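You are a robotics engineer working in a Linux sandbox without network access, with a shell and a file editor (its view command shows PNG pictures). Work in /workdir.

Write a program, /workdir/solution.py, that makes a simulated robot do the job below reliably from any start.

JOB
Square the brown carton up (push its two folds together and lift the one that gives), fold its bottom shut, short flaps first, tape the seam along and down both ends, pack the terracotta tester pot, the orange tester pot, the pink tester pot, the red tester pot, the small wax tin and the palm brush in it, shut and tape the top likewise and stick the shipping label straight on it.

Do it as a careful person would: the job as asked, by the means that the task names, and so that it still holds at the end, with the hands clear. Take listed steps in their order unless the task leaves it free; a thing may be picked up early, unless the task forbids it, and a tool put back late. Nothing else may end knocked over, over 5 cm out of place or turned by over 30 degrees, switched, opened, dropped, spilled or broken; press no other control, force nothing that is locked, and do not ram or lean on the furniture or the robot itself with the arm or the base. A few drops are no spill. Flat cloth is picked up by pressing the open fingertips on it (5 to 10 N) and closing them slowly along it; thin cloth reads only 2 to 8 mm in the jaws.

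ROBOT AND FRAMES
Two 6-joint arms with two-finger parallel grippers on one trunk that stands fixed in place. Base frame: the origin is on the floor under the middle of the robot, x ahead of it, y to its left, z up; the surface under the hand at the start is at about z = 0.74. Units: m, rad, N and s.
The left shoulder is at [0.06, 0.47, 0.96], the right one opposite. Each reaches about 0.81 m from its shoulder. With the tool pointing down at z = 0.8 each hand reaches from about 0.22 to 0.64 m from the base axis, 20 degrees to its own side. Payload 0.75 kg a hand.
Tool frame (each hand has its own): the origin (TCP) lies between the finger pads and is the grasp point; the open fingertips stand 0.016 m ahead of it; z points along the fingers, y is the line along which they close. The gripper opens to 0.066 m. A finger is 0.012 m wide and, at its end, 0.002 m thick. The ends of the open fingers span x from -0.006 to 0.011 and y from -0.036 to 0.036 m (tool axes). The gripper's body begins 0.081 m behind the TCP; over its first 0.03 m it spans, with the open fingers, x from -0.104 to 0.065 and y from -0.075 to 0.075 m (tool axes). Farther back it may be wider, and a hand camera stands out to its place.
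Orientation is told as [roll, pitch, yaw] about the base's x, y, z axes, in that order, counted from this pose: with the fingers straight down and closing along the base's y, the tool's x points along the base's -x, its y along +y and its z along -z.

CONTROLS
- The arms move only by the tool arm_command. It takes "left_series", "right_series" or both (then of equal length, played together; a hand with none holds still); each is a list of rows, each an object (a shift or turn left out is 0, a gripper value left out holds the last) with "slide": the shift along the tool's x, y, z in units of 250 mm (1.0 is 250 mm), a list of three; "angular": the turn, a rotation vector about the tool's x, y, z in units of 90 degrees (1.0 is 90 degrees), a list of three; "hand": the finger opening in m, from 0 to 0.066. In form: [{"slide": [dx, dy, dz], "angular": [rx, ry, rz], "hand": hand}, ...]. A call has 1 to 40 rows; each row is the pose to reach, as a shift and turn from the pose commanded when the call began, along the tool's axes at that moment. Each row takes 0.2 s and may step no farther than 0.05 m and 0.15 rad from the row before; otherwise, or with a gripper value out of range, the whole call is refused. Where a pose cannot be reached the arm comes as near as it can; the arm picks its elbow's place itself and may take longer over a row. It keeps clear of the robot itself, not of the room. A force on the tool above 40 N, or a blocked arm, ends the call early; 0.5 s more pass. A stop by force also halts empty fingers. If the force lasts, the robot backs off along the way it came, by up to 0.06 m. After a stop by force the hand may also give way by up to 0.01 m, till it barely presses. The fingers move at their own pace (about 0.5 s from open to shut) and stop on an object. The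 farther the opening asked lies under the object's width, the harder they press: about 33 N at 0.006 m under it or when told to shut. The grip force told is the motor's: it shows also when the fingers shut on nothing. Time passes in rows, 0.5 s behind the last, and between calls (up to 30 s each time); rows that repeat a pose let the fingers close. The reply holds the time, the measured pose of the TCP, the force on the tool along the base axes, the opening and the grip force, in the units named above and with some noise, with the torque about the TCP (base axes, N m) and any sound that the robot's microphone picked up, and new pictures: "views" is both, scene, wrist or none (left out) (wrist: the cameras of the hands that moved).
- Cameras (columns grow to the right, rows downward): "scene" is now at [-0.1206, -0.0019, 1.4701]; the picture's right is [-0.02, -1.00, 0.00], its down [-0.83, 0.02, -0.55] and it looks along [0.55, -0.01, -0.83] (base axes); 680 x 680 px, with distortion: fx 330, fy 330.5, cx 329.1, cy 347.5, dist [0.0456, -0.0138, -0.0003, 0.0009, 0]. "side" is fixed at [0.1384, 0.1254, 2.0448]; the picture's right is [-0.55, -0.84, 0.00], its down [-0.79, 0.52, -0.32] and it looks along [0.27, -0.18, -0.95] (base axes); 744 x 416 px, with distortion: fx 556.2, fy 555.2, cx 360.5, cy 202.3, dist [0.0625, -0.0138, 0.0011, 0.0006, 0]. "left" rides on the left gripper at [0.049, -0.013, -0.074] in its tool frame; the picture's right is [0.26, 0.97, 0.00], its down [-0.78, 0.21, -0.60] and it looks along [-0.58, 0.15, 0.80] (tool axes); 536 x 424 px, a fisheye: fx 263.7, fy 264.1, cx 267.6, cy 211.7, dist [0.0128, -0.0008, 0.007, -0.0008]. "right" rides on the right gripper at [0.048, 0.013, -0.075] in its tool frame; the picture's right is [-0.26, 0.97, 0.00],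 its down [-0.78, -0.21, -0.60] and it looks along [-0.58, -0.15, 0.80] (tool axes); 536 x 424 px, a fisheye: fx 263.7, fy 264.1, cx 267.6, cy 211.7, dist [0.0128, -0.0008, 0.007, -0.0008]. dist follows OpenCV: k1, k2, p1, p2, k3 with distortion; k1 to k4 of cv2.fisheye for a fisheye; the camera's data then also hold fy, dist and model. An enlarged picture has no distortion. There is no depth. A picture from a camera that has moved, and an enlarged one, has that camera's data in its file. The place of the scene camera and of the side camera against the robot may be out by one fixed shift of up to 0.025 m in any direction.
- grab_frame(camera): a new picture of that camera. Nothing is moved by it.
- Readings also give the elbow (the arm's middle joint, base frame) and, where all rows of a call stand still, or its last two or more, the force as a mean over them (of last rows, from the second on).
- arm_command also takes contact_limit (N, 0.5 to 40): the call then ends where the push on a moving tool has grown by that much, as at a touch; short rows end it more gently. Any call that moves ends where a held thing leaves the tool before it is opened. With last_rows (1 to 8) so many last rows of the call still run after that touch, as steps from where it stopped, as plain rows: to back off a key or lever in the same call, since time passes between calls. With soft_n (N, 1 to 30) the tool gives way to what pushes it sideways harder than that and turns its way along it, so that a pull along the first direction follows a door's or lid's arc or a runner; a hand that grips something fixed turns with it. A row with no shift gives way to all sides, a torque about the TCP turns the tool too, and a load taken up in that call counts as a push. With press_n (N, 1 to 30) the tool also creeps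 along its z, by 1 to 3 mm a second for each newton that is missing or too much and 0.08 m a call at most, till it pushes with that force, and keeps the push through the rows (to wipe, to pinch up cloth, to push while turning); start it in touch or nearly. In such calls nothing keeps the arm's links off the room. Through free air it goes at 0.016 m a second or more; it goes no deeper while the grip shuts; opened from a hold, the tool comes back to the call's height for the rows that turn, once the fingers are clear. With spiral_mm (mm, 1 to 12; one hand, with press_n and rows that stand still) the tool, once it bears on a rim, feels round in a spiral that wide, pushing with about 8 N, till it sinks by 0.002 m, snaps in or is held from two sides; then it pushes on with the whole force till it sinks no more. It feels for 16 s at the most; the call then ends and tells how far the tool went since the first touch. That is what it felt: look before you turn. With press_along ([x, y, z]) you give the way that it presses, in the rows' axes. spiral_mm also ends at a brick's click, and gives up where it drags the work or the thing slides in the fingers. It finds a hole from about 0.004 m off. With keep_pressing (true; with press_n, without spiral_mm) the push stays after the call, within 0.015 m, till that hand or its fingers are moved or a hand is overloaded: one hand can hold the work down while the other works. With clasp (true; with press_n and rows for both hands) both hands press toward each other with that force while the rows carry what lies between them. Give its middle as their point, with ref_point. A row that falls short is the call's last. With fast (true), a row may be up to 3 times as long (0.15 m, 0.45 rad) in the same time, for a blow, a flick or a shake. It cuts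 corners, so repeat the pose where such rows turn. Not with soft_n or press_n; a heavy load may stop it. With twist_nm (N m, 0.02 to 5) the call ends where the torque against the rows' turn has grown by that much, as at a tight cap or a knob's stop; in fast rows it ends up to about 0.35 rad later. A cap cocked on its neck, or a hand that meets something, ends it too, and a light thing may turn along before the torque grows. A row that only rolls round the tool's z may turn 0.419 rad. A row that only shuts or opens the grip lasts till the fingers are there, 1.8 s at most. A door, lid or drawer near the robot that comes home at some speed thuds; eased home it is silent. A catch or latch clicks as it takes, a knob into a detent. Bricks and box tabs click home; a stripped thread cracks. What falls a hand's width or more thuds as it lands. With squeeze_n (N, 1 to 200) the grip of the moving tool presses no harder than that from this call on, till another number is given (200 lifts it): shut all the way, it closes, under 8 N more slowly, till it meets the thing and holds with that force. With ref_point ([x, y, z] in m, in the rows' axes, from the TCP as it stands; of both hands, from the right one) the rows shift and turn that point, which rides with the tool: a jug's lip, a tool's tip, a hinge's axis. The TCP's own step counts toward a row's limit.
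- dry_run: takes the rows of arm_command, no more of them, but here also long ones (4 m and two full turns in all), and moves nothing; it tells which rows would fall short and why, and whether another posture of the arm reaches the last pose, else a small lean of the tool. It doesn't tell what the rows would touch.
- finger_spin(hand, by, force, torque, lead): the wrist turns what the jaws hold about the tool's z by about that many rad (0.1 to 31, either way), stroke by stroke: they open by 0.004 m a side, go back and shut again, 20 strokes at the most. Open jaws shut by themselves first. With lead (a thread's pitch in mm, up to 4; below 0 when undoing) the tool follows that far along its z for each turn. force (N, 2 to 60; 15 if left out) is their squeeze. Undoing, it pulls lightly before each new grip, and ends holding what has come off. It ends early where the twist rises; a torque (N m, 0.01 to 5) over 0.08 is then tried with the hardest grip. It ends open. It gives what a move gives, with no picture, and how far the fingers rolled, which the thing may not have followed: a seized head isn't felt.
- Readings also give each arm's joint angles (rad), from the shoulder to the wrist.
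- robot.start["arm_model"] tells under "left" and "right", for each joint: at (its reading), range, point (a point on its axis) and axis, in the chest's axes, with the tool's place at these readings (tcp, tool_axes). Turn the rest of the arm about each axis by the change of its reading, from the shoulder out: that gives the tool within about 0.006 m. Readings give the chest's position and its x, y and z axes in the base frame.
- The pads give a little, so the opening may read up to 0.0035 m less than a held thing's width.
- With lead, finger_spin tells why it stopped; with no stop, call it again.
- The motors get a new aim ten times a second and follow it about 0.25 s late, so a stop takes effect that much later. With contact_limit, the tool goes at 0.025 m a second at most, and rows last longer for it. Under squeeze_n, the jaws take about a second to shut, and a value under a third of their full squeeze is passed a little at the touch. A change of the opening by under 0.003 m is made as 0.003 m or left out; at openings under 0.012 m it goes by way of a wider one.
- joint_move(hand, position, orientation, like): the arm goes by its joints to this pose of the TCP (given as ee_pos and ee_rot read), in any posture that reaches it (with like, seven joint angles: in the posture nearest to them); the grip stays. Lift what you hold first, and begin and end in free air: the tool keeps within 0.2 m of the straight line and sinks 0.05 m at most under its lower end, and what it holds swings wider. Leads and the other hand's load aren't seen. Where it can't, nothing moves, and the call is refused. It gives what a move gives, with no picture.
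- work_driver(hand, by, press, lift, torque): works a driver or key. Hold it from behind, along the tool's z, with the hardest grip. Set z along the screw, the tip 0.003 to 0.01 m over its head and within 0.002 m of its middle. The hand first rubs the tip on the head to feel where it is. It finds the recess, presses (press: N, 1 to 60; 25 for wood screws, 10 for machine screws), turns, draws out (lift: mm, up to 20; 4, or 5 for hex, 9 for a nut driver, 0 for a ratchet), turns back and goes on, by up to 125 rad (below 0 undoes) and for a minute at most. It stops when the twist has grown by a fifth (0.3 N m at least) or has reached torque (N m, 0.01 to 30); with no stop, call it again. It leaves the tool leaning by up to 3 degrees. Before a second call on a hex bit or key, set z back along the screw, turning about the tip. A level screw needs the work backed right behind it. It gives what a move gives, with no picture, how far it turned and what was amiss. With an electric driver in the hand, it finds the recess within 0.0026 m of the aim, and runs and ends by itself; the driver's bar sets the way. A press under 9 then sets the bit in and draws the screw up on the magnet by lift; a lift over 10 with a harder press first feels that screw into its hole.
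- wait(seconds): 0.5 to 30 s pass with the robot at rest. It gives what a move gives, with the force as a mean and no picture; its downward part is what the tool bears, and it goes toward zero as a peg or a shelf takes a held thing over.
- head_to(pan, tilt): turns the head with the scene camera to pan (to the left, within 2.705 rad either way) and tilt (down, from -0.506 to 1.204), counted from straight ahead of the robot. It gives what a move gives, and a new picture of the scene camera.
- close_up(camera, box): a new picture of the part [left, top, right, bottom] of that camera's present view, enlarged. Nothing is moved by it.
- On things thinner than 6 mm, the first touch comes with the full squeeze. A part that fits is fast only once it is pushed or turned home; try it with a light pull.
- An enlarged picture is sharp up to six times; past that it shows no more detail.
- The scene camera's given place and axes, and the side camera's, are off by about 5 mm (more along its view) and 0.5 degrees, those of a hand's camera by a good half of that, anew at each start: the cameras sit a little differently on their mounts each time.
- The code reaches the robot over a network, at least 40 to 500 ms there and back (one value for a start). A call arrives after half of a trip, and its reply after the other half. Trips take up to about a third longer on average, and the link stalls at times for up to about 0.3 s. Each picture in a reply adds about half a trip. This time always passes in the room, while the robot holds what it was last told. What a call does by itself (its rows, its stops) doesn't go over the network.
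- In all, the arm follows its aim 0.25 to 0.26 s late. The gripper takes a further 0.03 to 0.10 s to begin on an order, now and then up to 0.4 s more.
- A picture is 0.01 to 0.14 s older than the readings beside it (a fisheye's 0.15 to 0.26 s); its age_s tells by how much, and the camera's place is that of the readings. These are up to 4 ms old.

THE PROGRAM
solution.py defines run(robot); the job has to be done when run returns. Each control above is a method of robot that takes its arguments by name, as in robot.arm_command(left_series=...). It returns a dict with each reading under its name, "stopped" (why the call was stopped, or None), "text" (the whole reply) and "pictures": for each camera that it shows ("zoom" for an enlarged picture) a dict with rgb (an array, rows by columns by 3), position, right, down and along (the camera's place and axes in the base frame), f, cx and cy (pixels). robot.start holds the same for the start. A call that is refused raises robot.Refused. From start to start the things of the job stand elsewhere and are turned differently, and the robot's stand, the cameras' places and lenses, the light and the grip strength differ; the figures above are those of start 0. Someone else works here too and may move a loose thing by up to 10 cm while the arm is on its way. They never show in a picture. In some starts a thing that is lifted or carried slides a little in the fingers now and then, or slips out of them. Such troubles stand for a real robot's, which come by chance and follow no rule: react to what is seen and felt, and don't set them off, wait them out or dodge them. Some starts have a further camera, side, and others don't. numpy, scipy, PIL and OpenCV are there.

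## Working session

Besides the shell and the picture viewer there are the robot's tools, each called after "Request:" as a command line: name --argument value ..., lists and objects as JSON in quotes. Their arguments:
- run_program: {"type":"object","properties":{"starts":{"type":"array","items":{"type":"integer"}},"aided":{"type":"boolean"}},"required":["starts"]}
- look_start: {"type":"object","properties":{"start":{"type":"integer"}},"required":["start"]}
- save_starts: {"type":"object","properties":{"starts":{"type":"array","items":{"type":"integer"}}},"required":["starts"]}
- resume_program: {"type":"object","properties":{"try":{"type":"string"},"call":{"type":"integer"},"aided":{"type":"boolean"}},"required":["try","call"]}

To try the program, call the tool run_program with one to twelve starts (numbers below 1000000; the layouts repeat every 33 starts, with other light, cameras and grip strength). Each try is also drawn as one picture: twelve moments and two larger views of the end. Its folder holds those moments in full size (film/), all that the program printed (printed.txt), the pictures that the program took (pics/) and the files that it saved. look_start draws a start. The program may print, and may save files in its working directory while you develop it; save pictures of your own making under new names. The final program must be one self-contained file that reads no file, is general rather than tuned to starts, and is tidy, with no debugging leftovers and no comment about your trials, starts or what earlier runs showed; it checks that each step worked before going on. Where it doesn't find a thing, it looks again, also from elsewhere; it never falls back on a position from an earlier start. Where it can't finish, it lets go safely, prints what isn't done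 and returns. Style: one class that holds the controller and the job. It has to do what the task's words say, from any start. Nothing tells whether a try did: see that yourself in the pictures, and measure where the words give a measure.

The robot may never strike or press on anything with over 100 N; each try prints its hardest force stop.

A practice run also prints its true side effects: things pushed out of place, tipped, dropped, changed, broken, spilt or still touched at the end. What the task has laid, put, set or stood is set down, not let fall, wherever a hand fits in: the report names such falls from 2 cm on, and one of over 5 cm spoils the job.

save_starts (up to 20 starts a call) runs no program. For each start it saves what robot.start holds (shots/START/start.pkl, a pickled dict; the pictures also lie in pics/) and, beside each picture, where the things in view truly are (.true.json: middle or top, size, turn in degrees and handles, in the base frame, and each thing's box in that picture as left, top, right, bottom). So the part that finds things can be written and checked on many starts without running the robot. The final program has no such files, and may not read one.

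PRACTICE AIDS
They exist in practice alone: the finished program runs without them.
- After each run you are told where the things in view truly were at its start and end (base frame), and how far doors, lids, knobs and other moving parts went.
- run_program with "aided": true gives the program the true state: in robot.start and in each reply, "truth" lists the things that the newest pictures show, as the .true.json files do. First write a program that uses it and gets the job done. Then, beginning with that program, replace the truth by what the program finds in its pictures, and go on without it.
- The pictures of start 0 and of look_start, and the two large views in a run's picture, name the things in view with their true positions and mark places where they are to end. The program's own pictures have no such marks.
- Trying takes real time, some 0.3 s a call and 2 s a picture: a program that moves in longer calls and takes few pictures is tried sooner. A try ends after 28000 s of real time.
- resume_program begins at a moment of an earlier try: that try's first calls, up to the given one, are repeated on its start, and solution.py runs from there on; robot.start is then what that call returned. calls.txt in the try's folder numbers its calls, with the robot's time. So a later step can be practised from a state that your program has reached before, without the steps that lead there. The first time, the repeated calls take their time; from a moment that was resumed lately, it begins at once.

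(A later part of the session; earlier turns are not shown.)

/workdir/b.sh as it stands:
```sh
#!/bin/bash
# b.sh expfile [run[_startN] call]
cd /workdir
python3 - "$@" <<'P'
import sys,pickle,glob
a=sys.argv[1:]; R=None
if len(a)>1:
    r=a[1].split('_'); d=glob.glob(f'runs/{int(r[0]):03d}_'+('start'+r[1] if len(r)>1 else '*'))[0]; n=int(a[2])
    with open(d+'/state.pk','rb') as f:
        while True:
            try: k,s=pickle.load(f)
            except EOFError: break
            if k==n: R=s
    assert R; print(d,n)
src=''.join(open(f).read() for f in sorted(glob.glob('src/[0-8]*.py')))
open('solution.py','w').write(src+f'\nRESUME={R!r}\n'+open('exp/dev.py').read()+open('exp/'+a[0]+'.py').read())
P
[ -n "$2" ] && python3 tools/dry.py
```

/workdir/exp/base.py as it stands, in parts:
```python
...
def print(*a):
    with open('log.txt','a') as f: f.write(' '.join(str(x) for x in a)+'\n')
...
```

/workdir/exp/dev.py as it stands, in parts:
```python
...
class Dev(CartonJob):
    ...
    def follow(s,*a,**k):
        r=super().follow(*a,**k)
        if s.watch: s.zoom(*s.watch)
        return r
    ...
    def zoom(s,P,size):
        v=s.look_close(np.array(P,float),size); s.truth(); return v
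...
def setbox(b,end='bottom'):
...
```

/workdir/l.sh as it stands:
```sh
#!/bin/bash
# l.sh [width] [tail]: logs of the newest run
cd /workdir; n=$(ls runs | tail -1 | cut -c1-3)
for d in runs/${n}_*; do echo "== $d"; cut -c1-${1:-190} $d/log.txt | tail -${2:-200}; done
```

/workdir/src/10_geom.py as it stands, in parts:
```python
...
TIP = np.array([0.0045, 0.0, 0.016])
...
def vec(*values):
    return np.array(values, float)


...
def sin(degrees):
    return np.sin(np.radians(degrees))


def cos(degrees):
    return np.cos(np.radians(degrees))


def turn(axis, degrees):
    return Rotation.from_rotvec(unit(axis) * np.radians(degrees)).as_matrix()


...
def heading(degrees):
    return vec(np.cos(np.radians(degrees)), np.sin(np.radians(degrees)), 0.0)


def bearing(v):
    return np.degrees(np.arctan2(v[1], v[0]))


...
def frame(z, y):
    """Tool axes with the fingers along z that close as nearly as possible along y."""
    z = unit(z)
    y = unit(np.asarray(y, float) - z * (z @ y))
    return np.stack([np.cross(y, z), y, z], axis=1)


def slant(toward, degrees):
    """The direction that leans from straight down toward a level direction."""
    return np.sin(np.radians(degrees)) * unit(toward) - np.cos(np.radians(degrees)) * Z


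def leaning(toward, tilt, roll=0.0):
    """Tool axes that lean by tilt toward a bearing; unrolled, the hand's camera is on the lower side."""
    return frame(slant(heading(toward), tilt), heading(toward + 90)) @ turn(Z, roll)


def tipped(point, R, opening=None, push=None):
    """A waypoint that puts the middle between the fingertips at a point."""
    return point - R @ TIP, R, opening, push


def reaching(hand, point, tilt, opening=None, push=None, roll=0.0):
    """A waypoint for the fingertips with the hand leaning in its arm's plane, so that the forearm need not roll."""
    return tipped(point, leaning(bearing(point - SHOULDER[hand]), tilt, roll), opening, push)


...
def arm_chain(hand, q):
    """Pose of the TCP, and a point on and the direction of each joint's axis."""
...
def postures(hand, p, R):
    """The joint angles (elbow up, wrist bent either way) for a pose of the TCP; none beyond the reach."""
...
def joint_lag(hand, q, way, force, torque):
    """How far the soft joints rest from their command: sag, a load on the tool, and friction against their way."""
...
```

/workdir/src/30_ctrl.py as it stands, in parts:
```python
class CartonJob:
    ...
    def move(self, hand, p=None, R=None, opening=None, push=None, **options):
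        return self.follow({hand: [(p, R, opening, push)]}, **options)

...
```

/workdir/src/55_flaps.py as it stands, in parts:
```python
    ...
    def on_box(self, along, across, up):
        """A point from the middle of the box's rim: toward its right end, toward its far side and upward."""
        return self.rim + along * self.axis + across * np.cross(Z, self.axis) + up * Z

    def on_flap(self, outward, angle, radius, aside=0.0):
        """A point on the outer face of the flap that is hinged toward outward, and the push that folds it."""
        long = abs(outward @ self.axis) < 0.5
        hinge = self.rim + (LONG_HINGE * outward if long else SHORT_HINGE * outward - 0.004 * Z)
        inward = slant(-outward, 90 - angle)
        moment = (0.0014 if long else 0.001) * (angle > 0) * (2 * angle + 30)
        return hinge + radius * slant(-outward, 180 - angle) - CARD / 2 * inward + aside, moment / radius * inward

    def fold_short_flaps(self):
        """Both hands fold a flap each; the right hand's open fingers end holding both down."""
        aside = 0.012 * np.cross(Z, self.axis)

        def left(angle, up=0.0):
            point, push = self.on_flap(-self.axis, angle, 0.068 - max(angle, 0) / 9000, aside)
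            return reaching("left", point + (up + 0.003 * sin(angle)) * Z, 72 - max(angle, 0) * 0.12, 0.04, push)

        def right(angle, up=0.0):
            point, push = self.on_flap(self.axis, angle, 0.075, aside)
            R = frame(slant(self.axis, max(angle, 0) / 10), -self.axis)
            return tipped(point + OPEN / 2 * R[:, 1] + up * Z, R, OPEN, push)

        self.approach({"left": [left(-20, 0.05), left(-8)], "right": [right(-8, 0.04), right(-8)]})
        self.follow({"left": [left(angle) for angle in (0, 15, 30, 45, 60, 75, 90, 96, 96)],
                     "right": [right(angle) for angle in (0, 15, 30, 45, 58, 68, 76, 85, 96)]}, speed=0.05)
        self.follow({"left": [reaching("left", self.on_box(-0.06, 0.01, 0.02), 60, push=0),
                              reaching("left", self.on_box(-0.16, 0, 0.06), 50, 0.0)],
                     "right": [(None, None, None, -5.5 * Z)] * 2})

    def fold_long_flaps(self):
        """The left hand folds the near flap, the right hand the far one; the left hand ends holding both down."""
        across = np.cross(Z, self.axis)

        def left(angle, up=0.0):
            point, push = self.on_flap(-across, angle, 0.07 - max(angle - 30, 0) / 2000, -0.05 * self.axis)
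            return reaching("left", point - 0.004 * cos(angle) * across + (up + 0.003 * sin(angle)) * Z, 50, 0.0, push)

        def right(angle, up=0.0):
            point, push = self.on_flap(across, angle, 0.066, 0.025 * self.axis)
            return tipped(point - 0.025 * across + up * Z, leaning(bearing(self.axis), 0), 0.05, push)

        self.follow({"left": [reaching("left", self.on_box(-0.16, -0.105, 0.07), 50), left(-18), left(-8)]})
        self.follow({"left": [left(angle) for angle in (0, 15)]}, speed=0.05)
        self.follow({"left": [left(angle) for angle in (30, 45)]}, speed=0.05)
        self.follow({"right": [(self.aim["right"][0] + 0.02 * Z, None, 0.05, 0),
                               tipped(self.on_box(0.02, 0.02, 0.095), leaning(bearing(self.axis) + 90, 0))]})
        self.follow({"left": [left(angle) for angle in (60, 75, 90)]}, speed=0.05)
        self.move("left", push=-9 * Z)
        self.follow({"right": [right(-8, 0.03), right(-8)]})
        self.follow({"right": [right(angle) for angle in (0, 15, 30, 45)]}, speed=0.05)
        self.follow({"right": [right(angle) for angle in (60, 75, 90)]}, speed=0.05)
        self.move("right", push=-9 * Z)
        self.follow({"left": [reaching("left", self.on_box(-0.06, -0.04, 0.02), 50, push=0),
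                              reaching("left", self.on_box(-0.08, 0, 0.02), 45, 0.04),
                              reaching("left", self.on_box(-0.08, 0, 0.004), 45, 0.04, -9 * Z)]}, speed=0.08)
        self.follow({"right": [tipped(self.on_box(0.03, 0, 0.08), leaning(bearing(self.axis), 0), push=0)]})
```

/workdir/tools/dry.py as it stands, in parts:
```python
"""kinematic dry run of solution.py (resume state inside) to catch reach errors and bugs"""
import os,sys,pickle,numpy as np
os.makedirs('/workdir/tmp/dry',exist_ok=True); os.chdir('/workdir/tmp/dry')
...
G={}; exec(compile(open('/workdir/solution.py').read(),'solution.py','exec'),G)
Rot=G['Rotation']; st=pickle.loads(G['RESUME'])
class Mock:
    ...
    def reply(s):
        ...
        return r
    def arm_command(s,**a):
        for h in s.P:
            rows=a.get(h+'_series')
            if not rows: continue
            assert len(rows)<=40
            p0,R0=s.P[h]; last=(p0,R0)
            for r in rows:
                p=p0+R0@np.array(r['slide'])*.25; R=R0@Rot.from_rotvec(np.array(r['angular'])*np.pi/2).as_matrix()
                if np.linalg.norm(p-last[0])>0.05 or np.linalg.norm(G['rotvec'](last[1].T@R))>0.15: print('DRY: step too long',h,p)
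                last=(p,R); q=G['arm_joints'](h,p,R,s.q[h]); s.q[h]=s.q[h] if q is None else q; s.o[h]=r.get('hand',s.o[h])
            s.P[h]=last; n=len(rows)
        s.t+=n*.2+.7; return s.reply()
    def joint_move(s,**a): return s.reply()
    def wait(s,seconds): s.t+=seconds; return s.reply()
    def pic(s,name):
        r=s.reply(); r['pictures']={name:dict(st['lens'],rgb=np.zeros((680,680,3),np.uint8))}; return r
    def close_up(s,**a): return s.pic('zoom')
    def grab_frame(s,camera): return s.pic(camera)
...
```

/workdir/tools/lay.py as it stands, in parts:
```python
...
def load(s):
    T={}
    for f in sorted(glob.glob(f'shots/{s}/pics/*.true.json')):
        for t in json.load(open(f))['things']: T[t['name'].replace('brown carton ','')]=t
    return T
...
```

View /workdir/tmp/m.png

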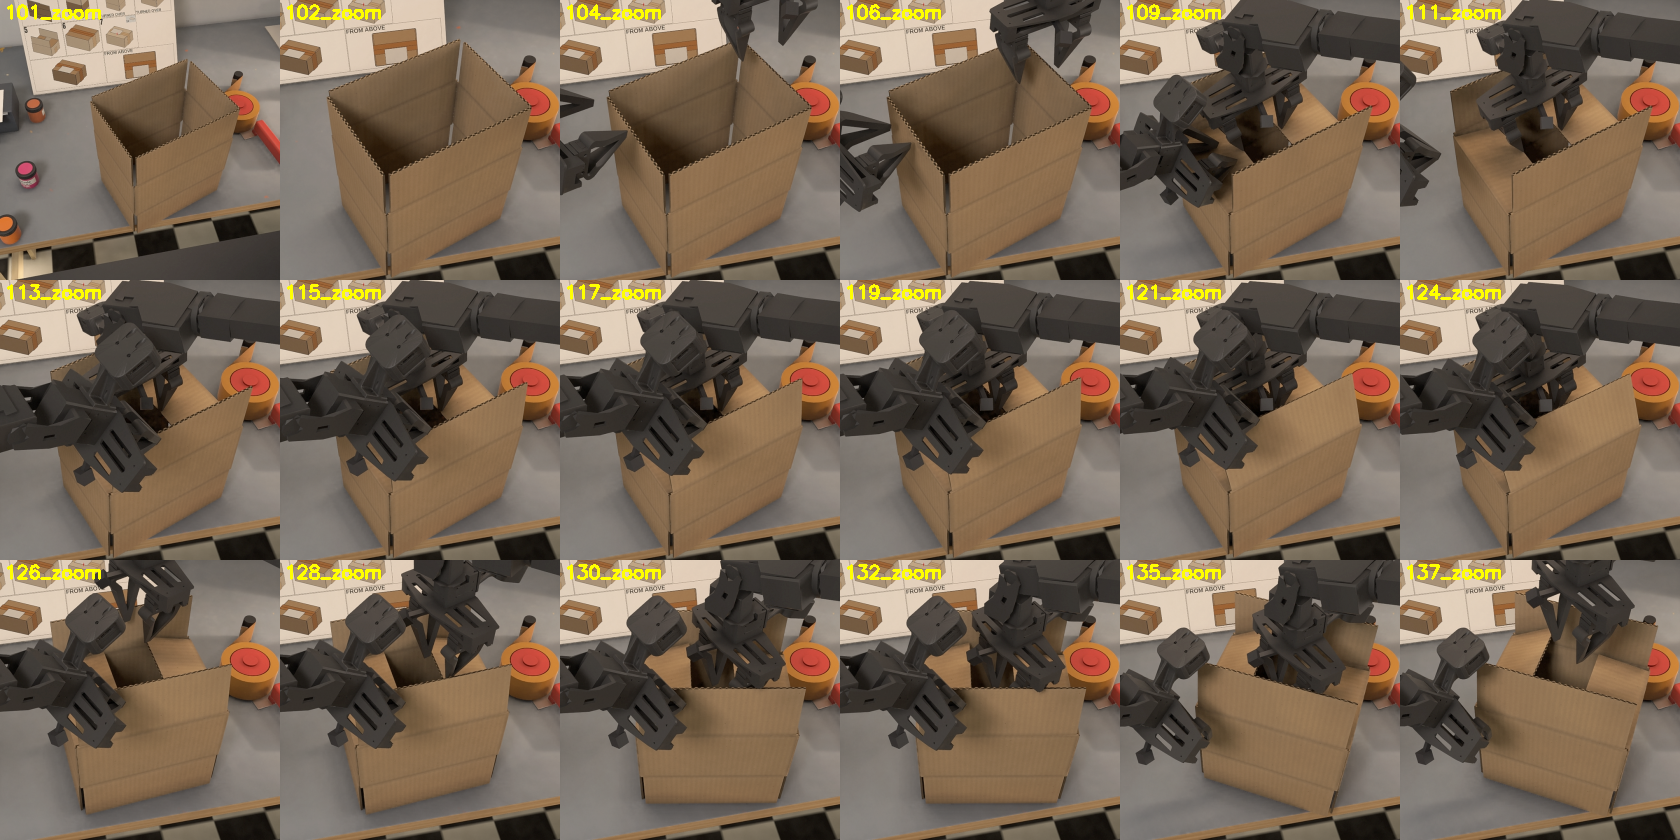

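```bash
cd /workdir && cat > tools/body.py <<'E'
import numpy as np
from scipy.spatial import cKDTree
def _box(x0,x1,y0,y1,z0,z1,s=.008):
    g=np.stack(np.meshgrid(*[np.linspace(a,b,max(2,int(abs(b-a)/s)+1)) for a,b in((x0,x1),(y0,y1),(z0,z1))]),-1).reshape(-1,3); return g
FIX=np.vstack([_box(-.022,.022,-.074,.074,-.106,-.081),_box(-.113,-.06,-.021,.021,-.145,-.10),_box(-.06,-.03,-.015,.015,-.135,-.11),_box(.034,.064,-.028,.028,-.098,-.068),_box(-.03,.03,-.03,.03,-.23,-.106)])
def hand_points(p,R,o):
    F=[]
    for z in np.linspace(.016,-.081,14):
        t=min(1,(.016-z)/.071)
        for s in(-1,1): F.append(_box(-.028*t,.009+.019*t,s*o/2,s*(o/2+.002+.023*t),z,z))
    return p+np.vstack(F+[FIX])@R.T
def gap(A,B): return cKDTree(A).query(B)[0].min()
E
python3 - <<'E'
p='/workdir/tools/dry.py'; s=open(p).read()
old=s[s.index("    def arm_command"):s.index("    def joint_move")]
new='''    def arm_command(s,**a):
        s.n+=1; P0=dict(s.P); n=max(len(a.get(h+'_series') or []) for h in s.P); assert n<=40; worst=1; step=0
        for k in range(n):
            for h in s.P:
                rows=a.get(h+'_series')
                if not rows: continue
                r=rows[k]; p0,R0=P0[h]; last=s.P[h]
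                p=p0+R0@np.array(r['slide'])*.25; R=R0@Rot.from_rotvec(np.array(r['angular'])*np.pi/2).as_matrix()
                if np.linalg.norm(p-last[0])>0.05 or np.linalg.norm(G['rotvec'](last[1].T@R))>0.15: print('DRY: step too long',h,p)
                q=G['arm_joints'](h,p,R,s.q[h])
                if q is not None: step=max(step,np.abs(q-s.q[h]).max()); s.q[h]=q
                s.P[h]=(p,R); s.o[h]=r.get('hand',s.o[h])
            if np.linalg.norm(s.P['left'][0]-s.P['right'][0])<.35: worst=min(worst,body.gap(*[body.hand_points(*s.P[h],s.o[h]) for h in s.P]))
        if worst<.03: print(f'DRY #{s.n}: hands {worst*1000:.0f} mm apart')
        if step>.25: print(f'DRY #{s.n}: joint step {step:.2f}')
        s.t+=n*.2+.7; return s.reply()
'''
s=s.replace(old,new).replace("s.t=0;","s.t=0; s.n=st['n'];").replace("import os,sys","import body,os,sys").replace("def pic(s,name):\n        r=","def pic(s,name):\n        s.n+=1; r=").replace("def joint_move(s,**a): return","def joint_move(s,**a): s.n+=1; return").replace("def wait(s,seconds): s.t","def wait(s,seconds): s.n+=1; s.t")
open(p,'w').write(s)
E
./b.sh e33 38 73
python3 - <<'E'
p='/workdir/src/55_flaps.py'; s=open(p).read()
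s=s.replace('''-0.05 * self.axis)
            return reaching("left", point - 0.004 * cos(angle) * across + (up + 0.003 * sin(angle)) * Z, 50, 0.0, push)''','''-0.06 * self.axis)
            return tipped(point - 0.003 * cos(angle) * across + (up + 0.003 * sin(angle)) * Z, sidelong, 0.0, push)''')
s=s.replace('''        across = np.cross(Z, self.axis)

        def left''','''        across, sidelong = np.cross(Z, self.axis), leaning(bearing(self.axis) + 42, 57)

        def left''')
s=s.replace('''[reaching("left", self.on_box(-0.16, -0.105, 0.07), 50), left(-18), left(-8)]''','''[tipped(self.on_box(-0.15, -0.105, 0.07), sidelong), left(-18), left(-8)]''')
s=s.replace('''self.on_box(-0.16, 0, 0.06), 50, 0.0)''','''self.on_box(-0.16, 0, 0.06), 40, 0.0)''')
s=s.replace('''[reaching("left", self.on_box(-0.06, -0.04, 0.02), 50, push=0),''','''[tipped(self.on_box(-0.06, -0.04, 0.02), sidelong, push=0),''')
s=s.replace("0.066, 0.025 * self.axis)","0.066, 0.04 * self.axis)")
open(p,'w').write(s)
E
./b.sh e33 38 73
```

```text
runs/038_start22 73
DRY #79: hands 7 mm apart
DRY #81: hands 1 mm apart
DRY #85: hands 4 mm apart
DRY #87: hands 1 mm apart
DRY #89: hands 1 mm apart
DRY #91: hands 9 mm apart
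DRY #97: hands 19 mm apart
DRY #99: hands 16 mm apart
DRY #103: hands 27 mm apart
DRY t=37 ok
runs/038_start22 73
DRY #79: hands 7 mm apart
DRY #81: hands 0 mm apart
DRY #83: joint step 0.32
DRY #85: hands 15 mm apart
DRY #87: hands 3 mm apart
DRY #89: hands 7 mm apart
DRY #103: hands 27 mm apart
DRY #103: joint step 0.31
DRY t=39 ok
```

```bash
cd /workdir && python3 - <<'E'
p='/workdir/src/55_flaps.py'; s=open(p).read()
s=s.replace("0.068 - max(angle, 0) / 9000, aside","0.068 - max(angle, 0) / 6000, aside").replace("72 - max(angle, 0) * 0.12","72 - max(angle, 0) * 0.09")
s=s.replace("max(angle, 0) / 10)","max(angle, 0) / 14)")
s=s.replace('''reaching("left", self.on_box(-0.06, 0.01, 0.02), 60, push=0),''','''reaching("left", self.on_box(-0.11, 0.01, 0.025), 63, push=0),''').replace("self.on_box(-0.16, 0, 0.06), 40, 0.0)","self.on_box(-0.19, -0.02, 0.06), 40, 0.0)")
s=s.replace("+ 42, 57)","+ 42, 64)").replace("-0.06 * self.axis","-0.068 * self.axis").replace("self.on_box(-0.06, -0.04, 0.02)","self.on_box(-0.068, -0.04, 0.02)")
s=s.replace("tipped(self.on_box(-0.15, -0.105, 0.07), sidelong)","tipped(self.on_box(-0.16, -0.105, 0.07), leaning(bearing(self.axis) + 35, 45))")
s=s.replace('''reaching("left", self.on_box(-0.08, 0, 0.02), 45, 0.04),''','''tipped(self.on_box(-0.08, -0.02, 0.02), leaning(bearing(self.axis) + 35, 42)),
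                              reaching("left", self.on_box(-0.08, 0, 0.02), 45, 0.04),''')
open(p,'w').write(s)
E
./b.sh e33 38 73
```

```text
runs/038_start22 73
DRY #79: hands 21 mm apart
DRY #81: hands 14 mm apart
DRY #83: joint step 0.34
DRY #85: hands 24 mm apart
DRY #87: hands 4 mm apart
DRY #89: hands 14 mm apart
DRY #103: joint step 0.27
DRY t=39 ok
```

```bash
cd /workdir && python3 - <<'E'
p='/workdir/src/55_flaps.py'; s=open(p).read()
s=s.replace("0.07 - max(angle - 30, 0) / 2000","0.066 - max(angle, 0) / 3600").replace("(30, 45)]}, speed=0.05)\n        self.follow({\"right\": [(self","(30, 42)]}, speed=0.05)\n        self.follow({\"right\": [(self")
open(p,'w').write(s)
E
cat > exp/e34.py <<'E'
def script(b):
    b.watch=(vec(.38,-.15,.92),.4); self=b
    b.rim,b.axis=vec(.383,-.156,.922),heading(-70)
    b.zoom(*b.watch); setbox(b)
    b.fold_short_flaps(); setbox(b)
    b.fold_long_flaps(); setbox(b)
E
./b.sh e34 38 73
```

```text
runs/038_start22 73
DRY #79: hands 21 mm apart
DRY #81: hands 14 mm apart
DRY #83: joint step 0.34
DRY #85: hands 21 mm apart
DRY #87: hands 10 mm apart
DRY #89: hands 20 mm apart
DRY #103: joint step 0.27
DRY t=39 ok
```

Request:
resume_program --try "038_start22" --call 73 --aided true

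```text
start 22: the program ran to its end; ended at 262 s after 33 calls; force stops 0; side effects: none; picture: runs/046_start22/film.png
truly, at the start (base frame, m): brown carton middle [0.48, -0.005, 0.742], turned -90.0 degrees; terracotta tester pot middle [0.656, 0.117, 0.766], turned 44.0 degrees; brown carton inside top [0.435, -0.005, 0.823], turned -90.0 degrees; orange tester pot middle [0.316, 0.181, 0.766], turned 121.0 degrees; pink tester pot middle [0.449, 0.139, 0.766], turned -119.0 degrees; red tester pot middle [0.467, 0.268, 0.766], turned -69.0 degrees; small wax tin middle [0.548, 0.328, 0.754], turned -126.0 degrees; palm brush middle [0.35, 0.31, 0.771], turned 65.0 degrees; shipping label middle [0.64, 0.225, 0.815], turned -90.0 degrees; brown carton left bottom flap middle [0.393, 0.025, 0.748], turned to 0.0 degrees (shut 90.0, open 0.0); brown carton front bottom flap middle [0.389, -0.005, 0.742], turned to 0.0 degrees (shut 90.0, open 0.0); brown carton left wall middle [0.48, 0.025, 0.748], turned to 2.0 degrees (shut 90.0, open 0.0); brown carton back bottom flap middle [0.389, -0.165, 0.751], turned to 0.0 degrees (shut 90.0, open 0.0); brown carton back wall middle [0.48, -0.165, 0.751], turned to 178.0 degrees (shut 90.0, open 0.0); brown carton left top flap middle [0.567, 0.025, 0.748], turned to 0.0 degrees (shut 90.0, open 0.0); brown carton front top flap middle [0.571, -0.005, 0.742], turned to 0.0 degrees (shut 90.0, open 0.0)
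truly, at the end (base frame, m): brown carton middle [0.352, -0.14, 0.871], turned -108.0 degrees; terracotta tester pot middle [0.656, 0.117, 0.766], turned 44.0 degrees; brown carton inside top [0.429, -0.165, 0.916], turned -108.0 degrees; orange tester pot middle [0.316, 0.181, 0.766], turned 121.0 degrees; pink tester pot middle [0.449, 0.139, 0.766], turned -119.0 degrees; red tester pot middle [0.467, 0.268, 0.766], turned -69.0 degrees; small wax tin middle [0.548, 0.328, 0.754], turned -126.0 degrees; palm brush middle [0.35, 0.31, 0.771], turned 65.0 degrees; shipping label middle [0.64, 0.225, 0.815], turned -90.0 degrees; brown carton front bottom flap middle [0.352, -0.14, 0.963], turned to 1.1 degrees (shut 90.0, open 0.0); brown carton right bottom flap middle [0.405, -0.237, 0.94], turned to 57.0 degrees (shut 90.0, open 0.0); brown carton left bottom flap middle [0.455, -0.09, 0.94], turned to 58.1 degrees (shut 90.0, open 0.0); brown carton back bottom flap middle [0.509, -0.186, 0.963], turned to -0.3 degrees (shut 90.0, open 0.0); brown carton left wall middle [0.465, -0.057, 0.871], turned to 91.6 degrees (shut 90.0, open 0.0); brown carton front top flap middle [0.352, -0.14, 0.78], turned to 1.1 degrees (shut 90.0, open 0.0); brown carton right wall middle [0.396, -0.269, 0.871], turned to 91.6 degrees (shut 90.0, open 0.0)
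truly, parts that move: brown carton left bottom flap turns from 90 (shut) to 0 (open) degrees: 0 at the start, 0 to 101.4 on the way, 58.1 at the end; brown carton front bottom flap turns from 90 (shut) to 0 (open) degrees: 0 at the start, 0 to 7.2 on the way, 1.1 at the end; brown carton left wall turns from 90 (shut) to 0 (open) degrees: 2 at the start, 2 to 92.3 on the way, 91.6 at the end; brown carton back bottom flap turns from 90 (shut) to 0 (open) degrees: 0 at the start, -0.3 to 0.3 on the way, -0.3 at the end; brown carton back wall turns from 90 (shut) to 0 (open) degrees: 178 at the start, 87.7 to 178 on the way, 87.7 at the end; brown carton left top flap turns from 90 (shut) to 0 (open) degrees: 0 at the start, 0 to 0 on the way, -0 at the end; brown carton front top flap turns from 90 (shut) to 0 (open) degrees: 0 at the start, 0 to 1.1 on the way, 1.1 at the end; brown carton right bottom flap turns from 90 (shut) to 0 (open) degrees: 0 at the start, 0 to 97.2 on the way, 57 at the end
```

```bash
cd /workdir && ./l.sh 150 35; python3 tools/m.py last -k zoom -c 6 -s 280
```

```text
== runs/046_start22
#77 t=225 l tip=[ 0.354 -0.036  0.986] d=[1 1 1] dR=[0 0 0] F=[0 2 2] o=40.0 g=0
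#77 t=225 r tip=[ 0.425 -0.237  0.994] d=[0 0 2] dR=[1 0 0] F=[2 1 3] o=65.8 g=0
  @78 brown carton [0.306, -0.184, 0.871] y-70.0 t90 | Bb=0 Bw=91 Fb=0 Lb=-0 Lw=89 Rb=0 Rw=89
#79 t=230 l tip=[ 0.372 -0.095  0.914] d=[-2  1 -3] dR=[1 0 0] F=[ 1 -2  7] o=40.0 g=0
#79 t=230 r tip=[ 0.397 -0.154  0.91 ] d=[1 2 2] dR=[1 0 0] F=[1 1 5] o=65.8 g=0
  @80 brown carton [0.308, -0.187, 0.871] y-69.0 t90 | Bb=0 Bw=91 Fb=0 Lb=100 Lw=89 Rb=95 Rw=89
#81 t=233 l tip=[0.301 0.014 0.983] d=[ 1 -2  1] dR=[0 0 0] F=[ 1  0 -5] o=0.0 g=25
#81 t=233 r tip=[ 0.397 -0.154  0.908] d=[1 2 0] dR=[1 0 0] F=[ 2 -1  6] o=66.0 g=0
  @82 brown carton [0.308, -0.187, 0.871] y-69.0 t90 | Bb=0 Bw=91 Fb=0 Lb=101 Lw=89 Rb=96 Rw=89
  box [ 0.385 -0.159  0.922] -68.8 moved [3. 0. 0.] n 4
#83 t=236 l tip=[ 0.271 -0.128  0.991] d=[0 2 5] dR=[0 0 0] F=[ 0 -4 -1] o=0.0 g=26
  @84 brown carton [0.308, -0.187, 0.871] y-69.0 t90 | Bb=0 Bw=91 Fb=0 Lb=101 Lw=89 Rb=96 Rw=89
#85 t=237 l tip=[ 0.288 -0.123  0.986] d=[-7 -2  3] dR=[ 0  0 -1] F=[ -2 -13  -1] o=0.0 g=25
  @86 brown carton [0.308, -0.187, 0.871] y-69.0 t90 | Bb=0 Bw=91 Fb=7 Lb=101 Lw=89 Rb=97 Rw=89
#87 t=239 l tip=[ 0.314 -0.11   0.96 ] d=[-1  3 -6] dR=[0 1 0] F=[-4 -1  3] o=0.0 g=26
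  @88 brown carton [0.322, -0.166, 0.871] y-82.0 t90 | Bb=0 Bw=88 Fb=6 Lb=101 Lw=92 Rb=97 Rw=92
#89 t=241 r tip=[ 0.412 -0.173  1.019] d=[ 2 -3  2] dR=[1 0 0] F=[-1  0 -5] o=49.6 g=0
  @90 brown carton [0.329, -0.145, 0.871] y-88.0 t90 | Bb=0 Bw=89 Fb=2 Lb=58 Lw=91 Rb=57 Rw=91
#91 t=243 l tip=[ 0.317 -0.102  0.899] d=[ -5   8 -27] dR=[1 5 2] F=[0 0 4] o=0.0 g=26
  @92 brown carton [0.333, -0.14, 0.871] y-90.0 t90 | Bb=0 Fb=2 Ft=0 Lb=58 Lt=-0 Lw=91 Rb=57
#93 t=245 l tip=[ 0.314 -0.102  0.893] d=[ -8   9 -34] dR=[1 6 2] F=[ 0 -1  3] o=0.0 g=26
  @94 brown carton [0.333, -0.14, 0.871] y-90.0 t90 | Bb=0 Fb=2 Ft=0 Lb=58 Lt=-0 Lw=91 Rb=57
#95 t=249 r tip=[ 0.464 -0.172  0.991] d=[2 0 4] dR=[1 0 0] F=[11  9  5] o=49.6 g=0
  @96 brown carton [0.335, -0.14, 0.873] y-90.0 t91 | Bb=-0 Bw=89 Fb=1 Ft=0 Lb=58 Lw=91 Rb=57
#97 t=251 r tip=[ 0.407 -0.19   0.97 ] d=[-2  2  0] dR=[1 1 0] F=[9 7 1] o=49.6 g=0
  @98 brown carton [0.334, -0.139, 0.871] y-90.0 t90 | Bb=-0 Fb=1 Ft=0 Lb=58 Lw=91 Rb=57 Rw=91
#99 t=253 r tip=[ 0.391 -0.196  0.924] d=[0 4 1] dR=[1 0 0] F=[2 1 5] o=49.8 g=0
  @100 brown carton [0.329, -0.145, 0.871] y-92.0 t90 | Bb=-0 Bw=89 Fb=1 Lb=58 Lw=91 Rb=86 Rw=91
#101 t=255 r tip=[ 0.39  -0.197  0.92 ] d=[-1  3 -4] dR=[1 0 0] F=[3 3 7] o=49.6 g=0
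  @102 brown carton [0.329, -0.145, 0.871] y-92.0 t90 | Bb=-0 Bw=89 Fb=1 Lb=58 Lw=91 Rb=90 Rw=91
#103 t=260 l tip=[ 0.349 -0.073  0.9  ] d=[ -7  11 -26] dR=[4 2 0] F=[ 0 -1  3] o=40.0 g=0
  @104 brown carton [0.352, -0.141, 0.871] y-108.0 t90 | Bb=-0 Bw=88 Fb=1 Lb=58 Lw=92 Rb=91 Rw=92
#105 t=262 r tip=[ 0.397 -0.186  1.   ] d=[ 1  1 -2] dR=[1 0 0] F=[-5 -5 -4] o=49.6 g=0
  @106 brown carton [0.352, -0.14, 0.871] y-108.0 t90 | Bb=-0 Fb=1 Ft=1 Lb=58 Lw=92 Rb=57 Rw=92
  box [ 0.43  -0.163  0.922] -108.1 moved [-10.  45.   0.] n 4
runs/046_start22 18
```

View /workdir/tmp/m.png

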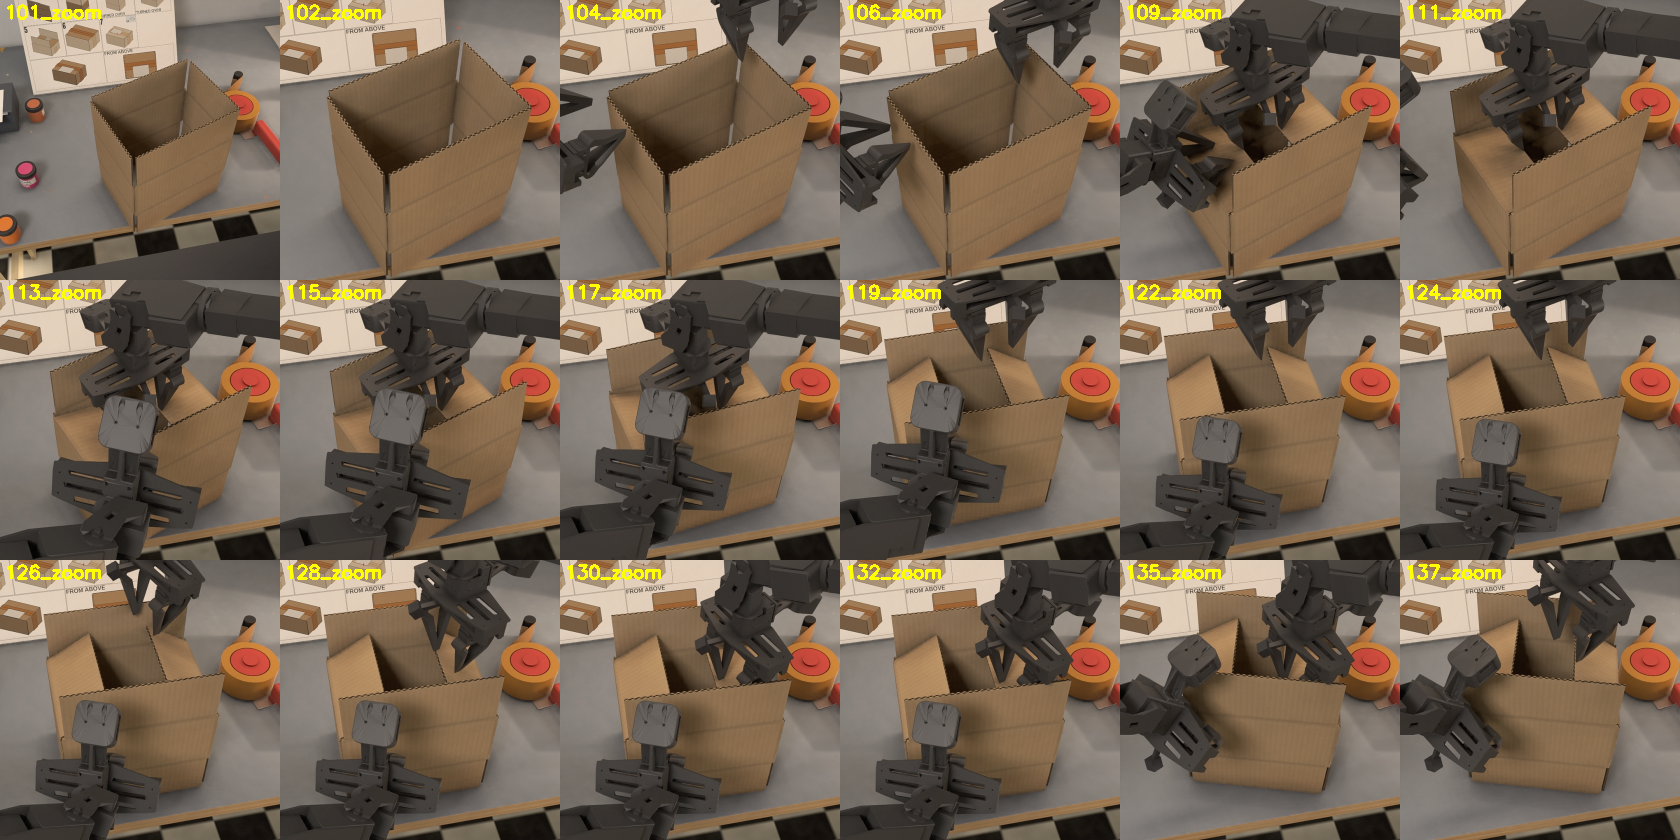

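```bash
cd /workdir && python3 - <<'E'
p='/workdir/src/55_flaps.py'; s=open(p).read()
s=s.replace("0.066 - max(angle, 0) / 3600, -0.068 * self.axis","min(0.073, 0.073 - (angle - 30) / 2000), -0.015 * self.axis").replace("self.on_box(-0.068, -0.04, 0.02)","self.on_box(-0.02, -0.04, 0.02)")
s=s.replace("R = frame(slant(self.axis, max(angle, 0) / 14), -self.axis)","R = turn(self.axis, -max(angle, 0) / 8) @ frame(slant(self.axis, max(angle, 0) / 14), -self.axis)")
s=s.replace("(0.0014 if long else 0.001) * (angle > 0) * (2 * angle + 30)","(1.35 if long else 1.0) * (angle > 0) * (0.12 + angle / 900)")
s=s.replace("(30, 42)]","(30, 47)]").replace("self.on_box(-0.16, -0.105, 0.07)","self.on_box(-0.15, -0.115, 0.08)")
s=s.replace("0.066, 0.04 * self.axis)","0.073 - max(angle, 0) / 5000, 0.035 * self.axis)").replace("self.on_box(0.02, 0.02, 0.095)","self.on_box(0.035, 0.025, 0.095)")
s=s.replace('self.move("left", push=-9 * Z)','self.move("left", push=-12 * Z)')
open(p,'w').write(s)
E
python3 -c "
exec(open('/workdir/src/10_geom.py').read())
ax=heading(-70); R=turn(ax,-12)@frame(-Z,-ax); print(R[:,2]@np.cross(Z,ax))"
./b.sh e34 38 73
```

```text
-0.20791169081775931
runs/038_start22 73
DRY #79: hands 22 mm apart
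DRY #81: hands 20 mm apart
DRY #83: joint step 0.35
DRY #85: hands 10 mm apart
DRY #87: hands 1 mm apart
DRY #89: hands 3 mm apart
DRY #103: hands 9 mm apart
DRY #103: joint step 0.27
DRY t=40 ok
```

```bash
cd /workdir && python3 - <<'E'
p='/workdir/tools/dry.py'; s=open(p).read()
s=s.replace("worst=min(worst,body.gap(*[body.hand_points(*s.P[h],s.o[h]) for h in s.P]))","""
                A,B=[body.hand_points(*s.P[h],s.o[h]) for h in s.P]; d,i=body.cKDTree(A).query(B); j=d.argmin()
                if d[j]<worst: worst=d[j]; who=[(h,np.round((x-s.P[h][0])@s.P[h][1]*1000).astype(int).tolist()) for h,x in zip(s.P,(A[i[j]],B[j]))]""").replace("mm apart')","mm apart',who)")
open(p,'w').write(s)
E
./b.sh e34 38 73; cat src/55_flaps.py
```

```text
runs/038_start22 73
DRY #79: hands 22 mm apart [('left', [0, 20, 16]), ('right', [-6, 40, 1])]
DRY #81: hands 20 mm apart [('left', [0, 22, 16]), ('right', [-7, 54, -44])]
DRY #83: joint step 0.35
DRY #85: hands 10 mm apart [('left', [0, 2, 16]), ('right', [64, -4, -98])]
DRY #87: hands 1 mm apart [('left', [4, 7, 1]), ('right', [64, 12, -98])]
DRY #89: hands 3 mm apart [('left', [-18, 0, -29]), ('right', [64, 28, -68])]
DRY #103: hands 9 mm apart [('left', [-6, 0, 1]), ('right', [64, -28, -68])]
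DRY #103: joint step 0.27
DRY t=40 ok

    # ------------------------------------------------------------------ folding the flaps

    def on_box(self, along, across, up):
        """A point from the middle of the box's rim: toward its right end, toward its far side and upward."""
        return self.rim + along * self.axis + across * np.cross(Z, self.axis) + up * Z

    def on_flap(self, outward, angle, radius, aside=0.0):
        """A point on the outer face of the flap that is hinged toward outward, and the push that folds it."""
        long = abs(outward @ self.axis) < 0.5
        hinge = self.rim + (LONG_HINGE * outward if long else SHORT_HINGE * outward - 0.004 * Z)
        inward = slant(-outward, 90 - angle)
        moment = (1.35 if long else 1.0) * (angle > 0) * (0.12 + angle / 900)
        return hinge + radius * slant(-outward, 180 - angle) - CARD / 2 * inward + aside, moment / radius * inward

    def fold_short_flaps(self):
        """Both hands fold a flap each; the right hand's open fingers end holding both down."""
        aside = 0.012 * np.cross(Z, self.axis)

        def left(angle, up=0.0):
            point, push = self.on_flap(-self.axis, angle, 0.068 - max(angle, 0) / 6000, aside)
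            return reaching("left", point + (up + 0.003 * sin(angle)) * Z, 72 - max(angle, 0) * 0.09, 0.04, push)

        def right(angle, up=0.0):
            point, push = self.on_flap(self.axis, angle, 0.075, aside)
            R = turn(self.axis, -max(angle, 0) / 8) @ frame(slant(self.axis, max(angle, 0) / 14), -self.axis)
            return tipped(point + OPEN / 2 * R[:, 1] + up * Z, R, OPEN, push)

        self.approach({"left": [left(-20, 0.05), left(-8)], "right": [right(-8, 0.04), right(-8)]})
        self.follow({"left": [left(angle) for angle in (0, 15, 30, 45, 60, 75, 90, 96, 96)],
                     "right": [right(angle) for angle in (0, 15, 30, 45, 58, 68, 76, 85, 96)]}, speed=0.05)
        self.follow({"left": [reaching("left", self.on_box(-0.11, 0.01, 0.025), 63, push=0),
                              reaching("left", self.on_box(-0.19, -0.02, 0.06), 40, 0.0)],
                     "right": [(None, None, None, -5.5 * Z)] * 2})

    def fold_long_flaps(self):
        """The left hand folds the near flap, the right hand the far one; the left hand ends holding both down."""
        across, sidelong = np.cross(Z, self.axis), leaning(bearing(self.axis) + 42, 64)

        def left(angle, up=0.0):
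            point, push = self.on_flap(-across, angle, min(0.073, 0.073 - (angle - 30) / 2000), -0.015 * self.axis)
            return tipped(point - 0.003 * cos(angle) * across + (up + 0.003 * sin(angle)) * Z, sidelong, 0.0, push)

        def right(angle, up=0.0):
            point, push = self.on_flap(across, angle, 0.073 - max(angle, 0) / 5000, 0.035 * self.axis)
            return tipped(point - 0.025 * across + up * Z, leaning(bearing(self.axis), 0), 0.05, push)

        self.follow({"left": [tipped(self.on_box(-0.15, -0.115, 0.08), leaning(bearing(self.axis) + 35, 45)), left(-18), left(-8)]})
        self.follow({"left": [left(angle) for angle in (0, 15)]}, speed=0.05)
        self.follow({"left": [left(angle) for angle in (30, 47)]}, speed=0.05)
        self.follow({"right": [(self.aim["right"][0] + 0.02 * Z, None, 0.05, 0),
                               tipped(self.on_box(0.035, 0.025, 0.095), leaning(bearing(self.axis) + 90, 0))]})
        self.follow({"left": [left(angle) for angle in (60, 75, 90)]}, speed=0.05)
        self.move("left", push=-12 * Z)
        self.follow({"right": [right(-8, 0.03), right(-8)]})
        self.follow({"right": [right(angle) for angle in (0, 15, 30, 45)]}, speed=0.05)
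        self.follow({"right": [right(angle) for angle in (60, 75, 90)]}, speed=0.05)
        self.move("right", push=-9 * Z)
        self.follow({"left": [tipped(self.on_box(-0.02, -0.04, 0.02), sidelong, push=0),
                              tipped(self.on_box(-0.08, -0.02, 0.02), leaning(bearing(self.axis) + 35, 42)),
                              reaching("left", self.on_box(-0.08, 0, 0.02), 45, 0.04),
                              reaching("left", self.on_box(-0.08, 0, 0.004), 45, 0.04, -9 * Z)]}, speed=0.08)
        self.follow({"right": [tipped(self.on_box(0.03, 0, 0.08), leaning(bearing(self.axis), 0), push=0)]})
```

```bash
cd /workdir && python3 - <<'E'
p='/workdir/src/55_flaps.py'; s=open(p).read()
s=s.replace("-max(angle, 0) / 8)","-max(angle, 0) / 5.5)").replace("(30, 47)]","(30, 42)]").replace("min(0.073, 0.073 - (angle - 30) / 2000), -0.015 * self.axis","min(0.072, 0.072 - (angle - 25) / 2000), 0.0 * self.axis")
s=s.replace("self.on_box(-0.02, -0.04, 0.02), sidelong, push=0),","self.on_box(0, -0.04, 0.012), sidelong, push=0),").replace("0.035 * self.axis)","0.05 * self.axis)").replace("self.on_box(0.035, 0.025, 0.095)","self.on_box(0.04, 0.04, 0.09)")
s=s.replace("(self.aim[\"right\"][0] + 0.02 * Z, None, 0.05, 0)","(self.aim[\"right\"][0] + 0.02 * Z + 0.012 * across, None, 0.05, 0)")
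open(p,'w').write(s)
p='/workdir/tools/body.py'; s=open(p).read()
s=s.replace("_box(.034,.064,-.028,.028,-.098,-.068),","").replace("def hand_points(p,R,o):\n    F=[]","def hand_points(p,R,o,side):\n    F=[_box(.034,.064,side*.013-.014,side*.013+.014,-.098,-.068)]")
open(p,'w').write(s)
p='/workdir/tools/dry.py'; s=open(p).read()
s=s.replace("body.hand_points(*s.P[h],s.o[h])","body.hand_points(*s.P[h],s.o[h],1 if h=='right' else -1)")
open(p,'w').write(s)
E
./b.sh e34 38 73
```

```text
runs/038_start22 73
DRY #79: hands 20 mm apart [('left', [0, 20, 16]), ('right', [-6, 40, 1])]
DRY #81: hands 19 mm apart [('left', [0, 20, 16]), ('right', [1, 54, -44])]
DRY #83: joint step 0.35
DRY #85: hands 23 mm apart [('left', [9, 2, 16]), ('right', [64, -1, -88])]
DRY #87: hands 1 mm apart [('left', [4, 0, 1]), ('right', [64, -1, -68])]
DRY #89: hands 2 mm apart [('left', [-6, 0, 1]), ('right', [64, -1, -68])]
DRY #103: hands 18 mm apart [('left', [0, -2, 16]), ('right', [28, -33, -59])]
DRY #103: joint step 0.27
DRY t=40 ok
```

```bash
cd /workdir && cat > tmp/t.py <<'E'
exec(open('/workdir/src/10_geom.py').read())
np.set_printoptions(precision=3,suppress=True)
ax=heading(-69); m=np.cross(Z,ax); rim=vec(.385,-.159,.922); B=np.array([ax,m,Z])
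for side,tilt in ((42,64),(30,60),(20,55),(0,55)):
  p,R,*_=tipped(rim-.04*m+.047*Z,leaning(-69+side,tilt)); q=postures('left',p,R)[0]
  for push in (0*Z,3.5*slant(m,48)):
    P,Q=arm_chain('left',q-joint_lag('left',q,np.zeros(6),-push,np.zeros(3)))[:2]; print(side,q,B@(P+Q@TIP-p-R@TIP))
E
python3 tmp/t.py; python3 - <<'E'
import pickle
f=open('/workdir/runs/038_start22/state.pk','rb')
while True:
    try: k,s=pickle.load(f)
    except EOFError: break
print(pickle.loads(s)['offsets'])
E
```

```text
42 [-1.364  0.888  0.8    1.086  0.913 -1.358] [0.001 0.001 0.024]
42 [-1.364  0.888  0.8    1.086  0.913 -1.358] [-0.003  0.023  0.015]
30 [-1.304  0.769  0.982  0.943  0.674 -1.167] [0.002 0.    0.024]
30 [-1.304  0.769  0.982  0.943  0.674 -1.167] [-0.002  0.024  0.016]
20 [-1.244  0.729  1.001  0.608  0.575 -0.76 ] [0.002 0.    0.024]
20 [-1.244  0.729  1.001  0.608  0.575 -0.76 ] [-0.002  0.024  0.016]
0 [-1.133  0.688  1.076 -0.143  0.423  0.172] [0.002 0.    0.024]
0 [-1.133  0.688  1.076 -0.143  0.423  0.172] [-0.001  0.024  0.015]
{'left': array([-0.00176934,  0.00588023, -0.0013095 , -0.01501314, -0.02117302,
        0.03307958]), 'right': array([-0.04738163, -0.0025177 ,  0.00093929,  0.11213369,  0.02488521,
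       -0.04765687])}
```

Request:
resume_program --try "038_start22" --call 73 --aided true

```text
start 22: the program ran to its end; ended at 263 s after 33 calls; force stops 0; side effects: none; picture: runs/047_start22/film.png
truly, at the start (base frame, m): brown carton middle [0.48, -0.005, 0.742], turned -90.0 degrees; terracotta tester pot middle [0.656, 0.117, 0.766], turned 44.0 degrees; brown carton inside top [0.435, -0.005, 0.823], turned -90.0 degrees; orange tester pot middle [0.316, 0.181, 0.766], turned 121.0 degrees; pink tester pot middle [0.449, 0.139, 0.766], turned -119.0 degrees; red tester pot middle [0.467, 0.268, 0.766], turned -69.0 degrees; small wax tin middle [0.548, 0.328, 0.754], turned -126.0 degrees; palm brush middle [0.35, 0.31, 0.771], turned 65.0 degrees; shipping label middle [0.64, 0.225, 0.815], turned -90.0 degrees; brown carton left bottom flap middle [0.393, 0.025, 0.748], turned to 0.0 degrees (shut 90.0, open 0.0); brown carton front bottom flap middle [0.389, -0.005, 0.742], turned to 0.0 degrees (shut 90.0, open 0.0); brown carton left wall middle [0.48, 0.025, 0.748], turned to 2.0 degrees (shut 90.0, open 0.0); brown carton back bottom flap middle [0.389, -0.165, 0.751], turned to 0.0 degrees (shut 90.0, open 0.0); brown carton back wall middle [0.48, -0.165, 0.751], turned to 178.0 degrees (shut 90.0, open 0.0); brown carton left top flap middle [0.567, 0.025, 0.748], turned to 0.0 degrees (shut 90.0, open 0.0); brown carton front top flap middle [0.571, -0.005, 0.742], turned to 0.0 degrees (shut 90.0, open 0.0)
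truly, at the end (base frame, m): brown carton middle [0.36, -0.145, 0.871], turned -105.0 degrees; terracotta tester pot middle [0.656, 0.117, 0.766], turned 44.0 degrees; brown carton inside top [0.439, -0.166, 0.916], turned -105.0 degrees; orange tester pot middle [0.316, 0.181, 0.766], turned 121.0 degrees; pink tester pot middle [0.449, 0.139, 0.766], turned -119.0 degrees; red tester pot middle [0.467, 0.268, 0.766], turned -69.0 degrees; small wax tin middle [0.548, 0.328, 0.754], turned -126.0 degrees; palm brush middle [0.35, 0.31, 0.771], turned 65.0 degrees; shipping label middle [0.64, 0.225, 0.815], turned -90.0 degrees; brown carton front bottom flap middle [0.36, -0.145, 0.963], turned to 0.8 degrees (shut 90.0, open 0.0); brown carton right bottom flap middle [0.419, -0.246, 0.942], turned to 54.1 degrees (shut 90.0, open 0.0); brown carton left bottom flap middle [0.457, -0.092, 0.943], turned to 53.1 degrees (shut 90.0, open 0.0); brown carton left wall middle [0.467, -0.061, 0.871], turned to 87.5 degrees (shut 90.0, open 0.0); brown carton back bottom flap middle [0.517, -0.193, 0.963], turned to -0.6 degrees (shut 90.0, open 0.0); brown carton front top flap middle [0.361, -0.145, 0.78], turned to 1.4 degrees (shut 90.0, open 0.0); brown carton right wall middle [0.41, -0.277, 0.871], turned to 87.5 degrees (shut 90.0, open 0.0)
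truly, parts that move: brown carton left bottom flap turns from 90 (shut) to 0 (open) degrees: 0 at the start, 0 to 99.9 on the way, 53.1 at the end; brown carton front bottom flap turns from 90 (shut) to 0 (open) degrees: 0 at the start, -2.4 to 16.8 on the way, 0.8 at the end; brown carton left wall turns from 90 (shut) to 0 (open) degrees: 2 at the start, 2 to 89.9 on the way, 87.5 at the end; brown carton back bottom flap turns from 90 (shut) to 0 (open) degrees: 0 at the start, -0.6 to 5.7 on the way, -0.6 at the end; brown carton back wall turns from 90 (shut) to 0 (open) degrees: 178 at the start, 90.1 to 178 on the way, 92.4 at the end; brown carton left top flap turns from 90 (shut) to 0 (open) degrees: 0 at the start, 0 to 0 on the way, 0 at the end; brown carton front top flap turns from 90 (shut) to 0 (open) degrees: 0 at the start, -0.2 to 3.4 on the way, 1.4 at the end; brown carton right bottom flap turns from 90 (shut) to 0 (open) degrees: 0 at the start, 0 to 92.3 on the way, 54.1 at the end
```

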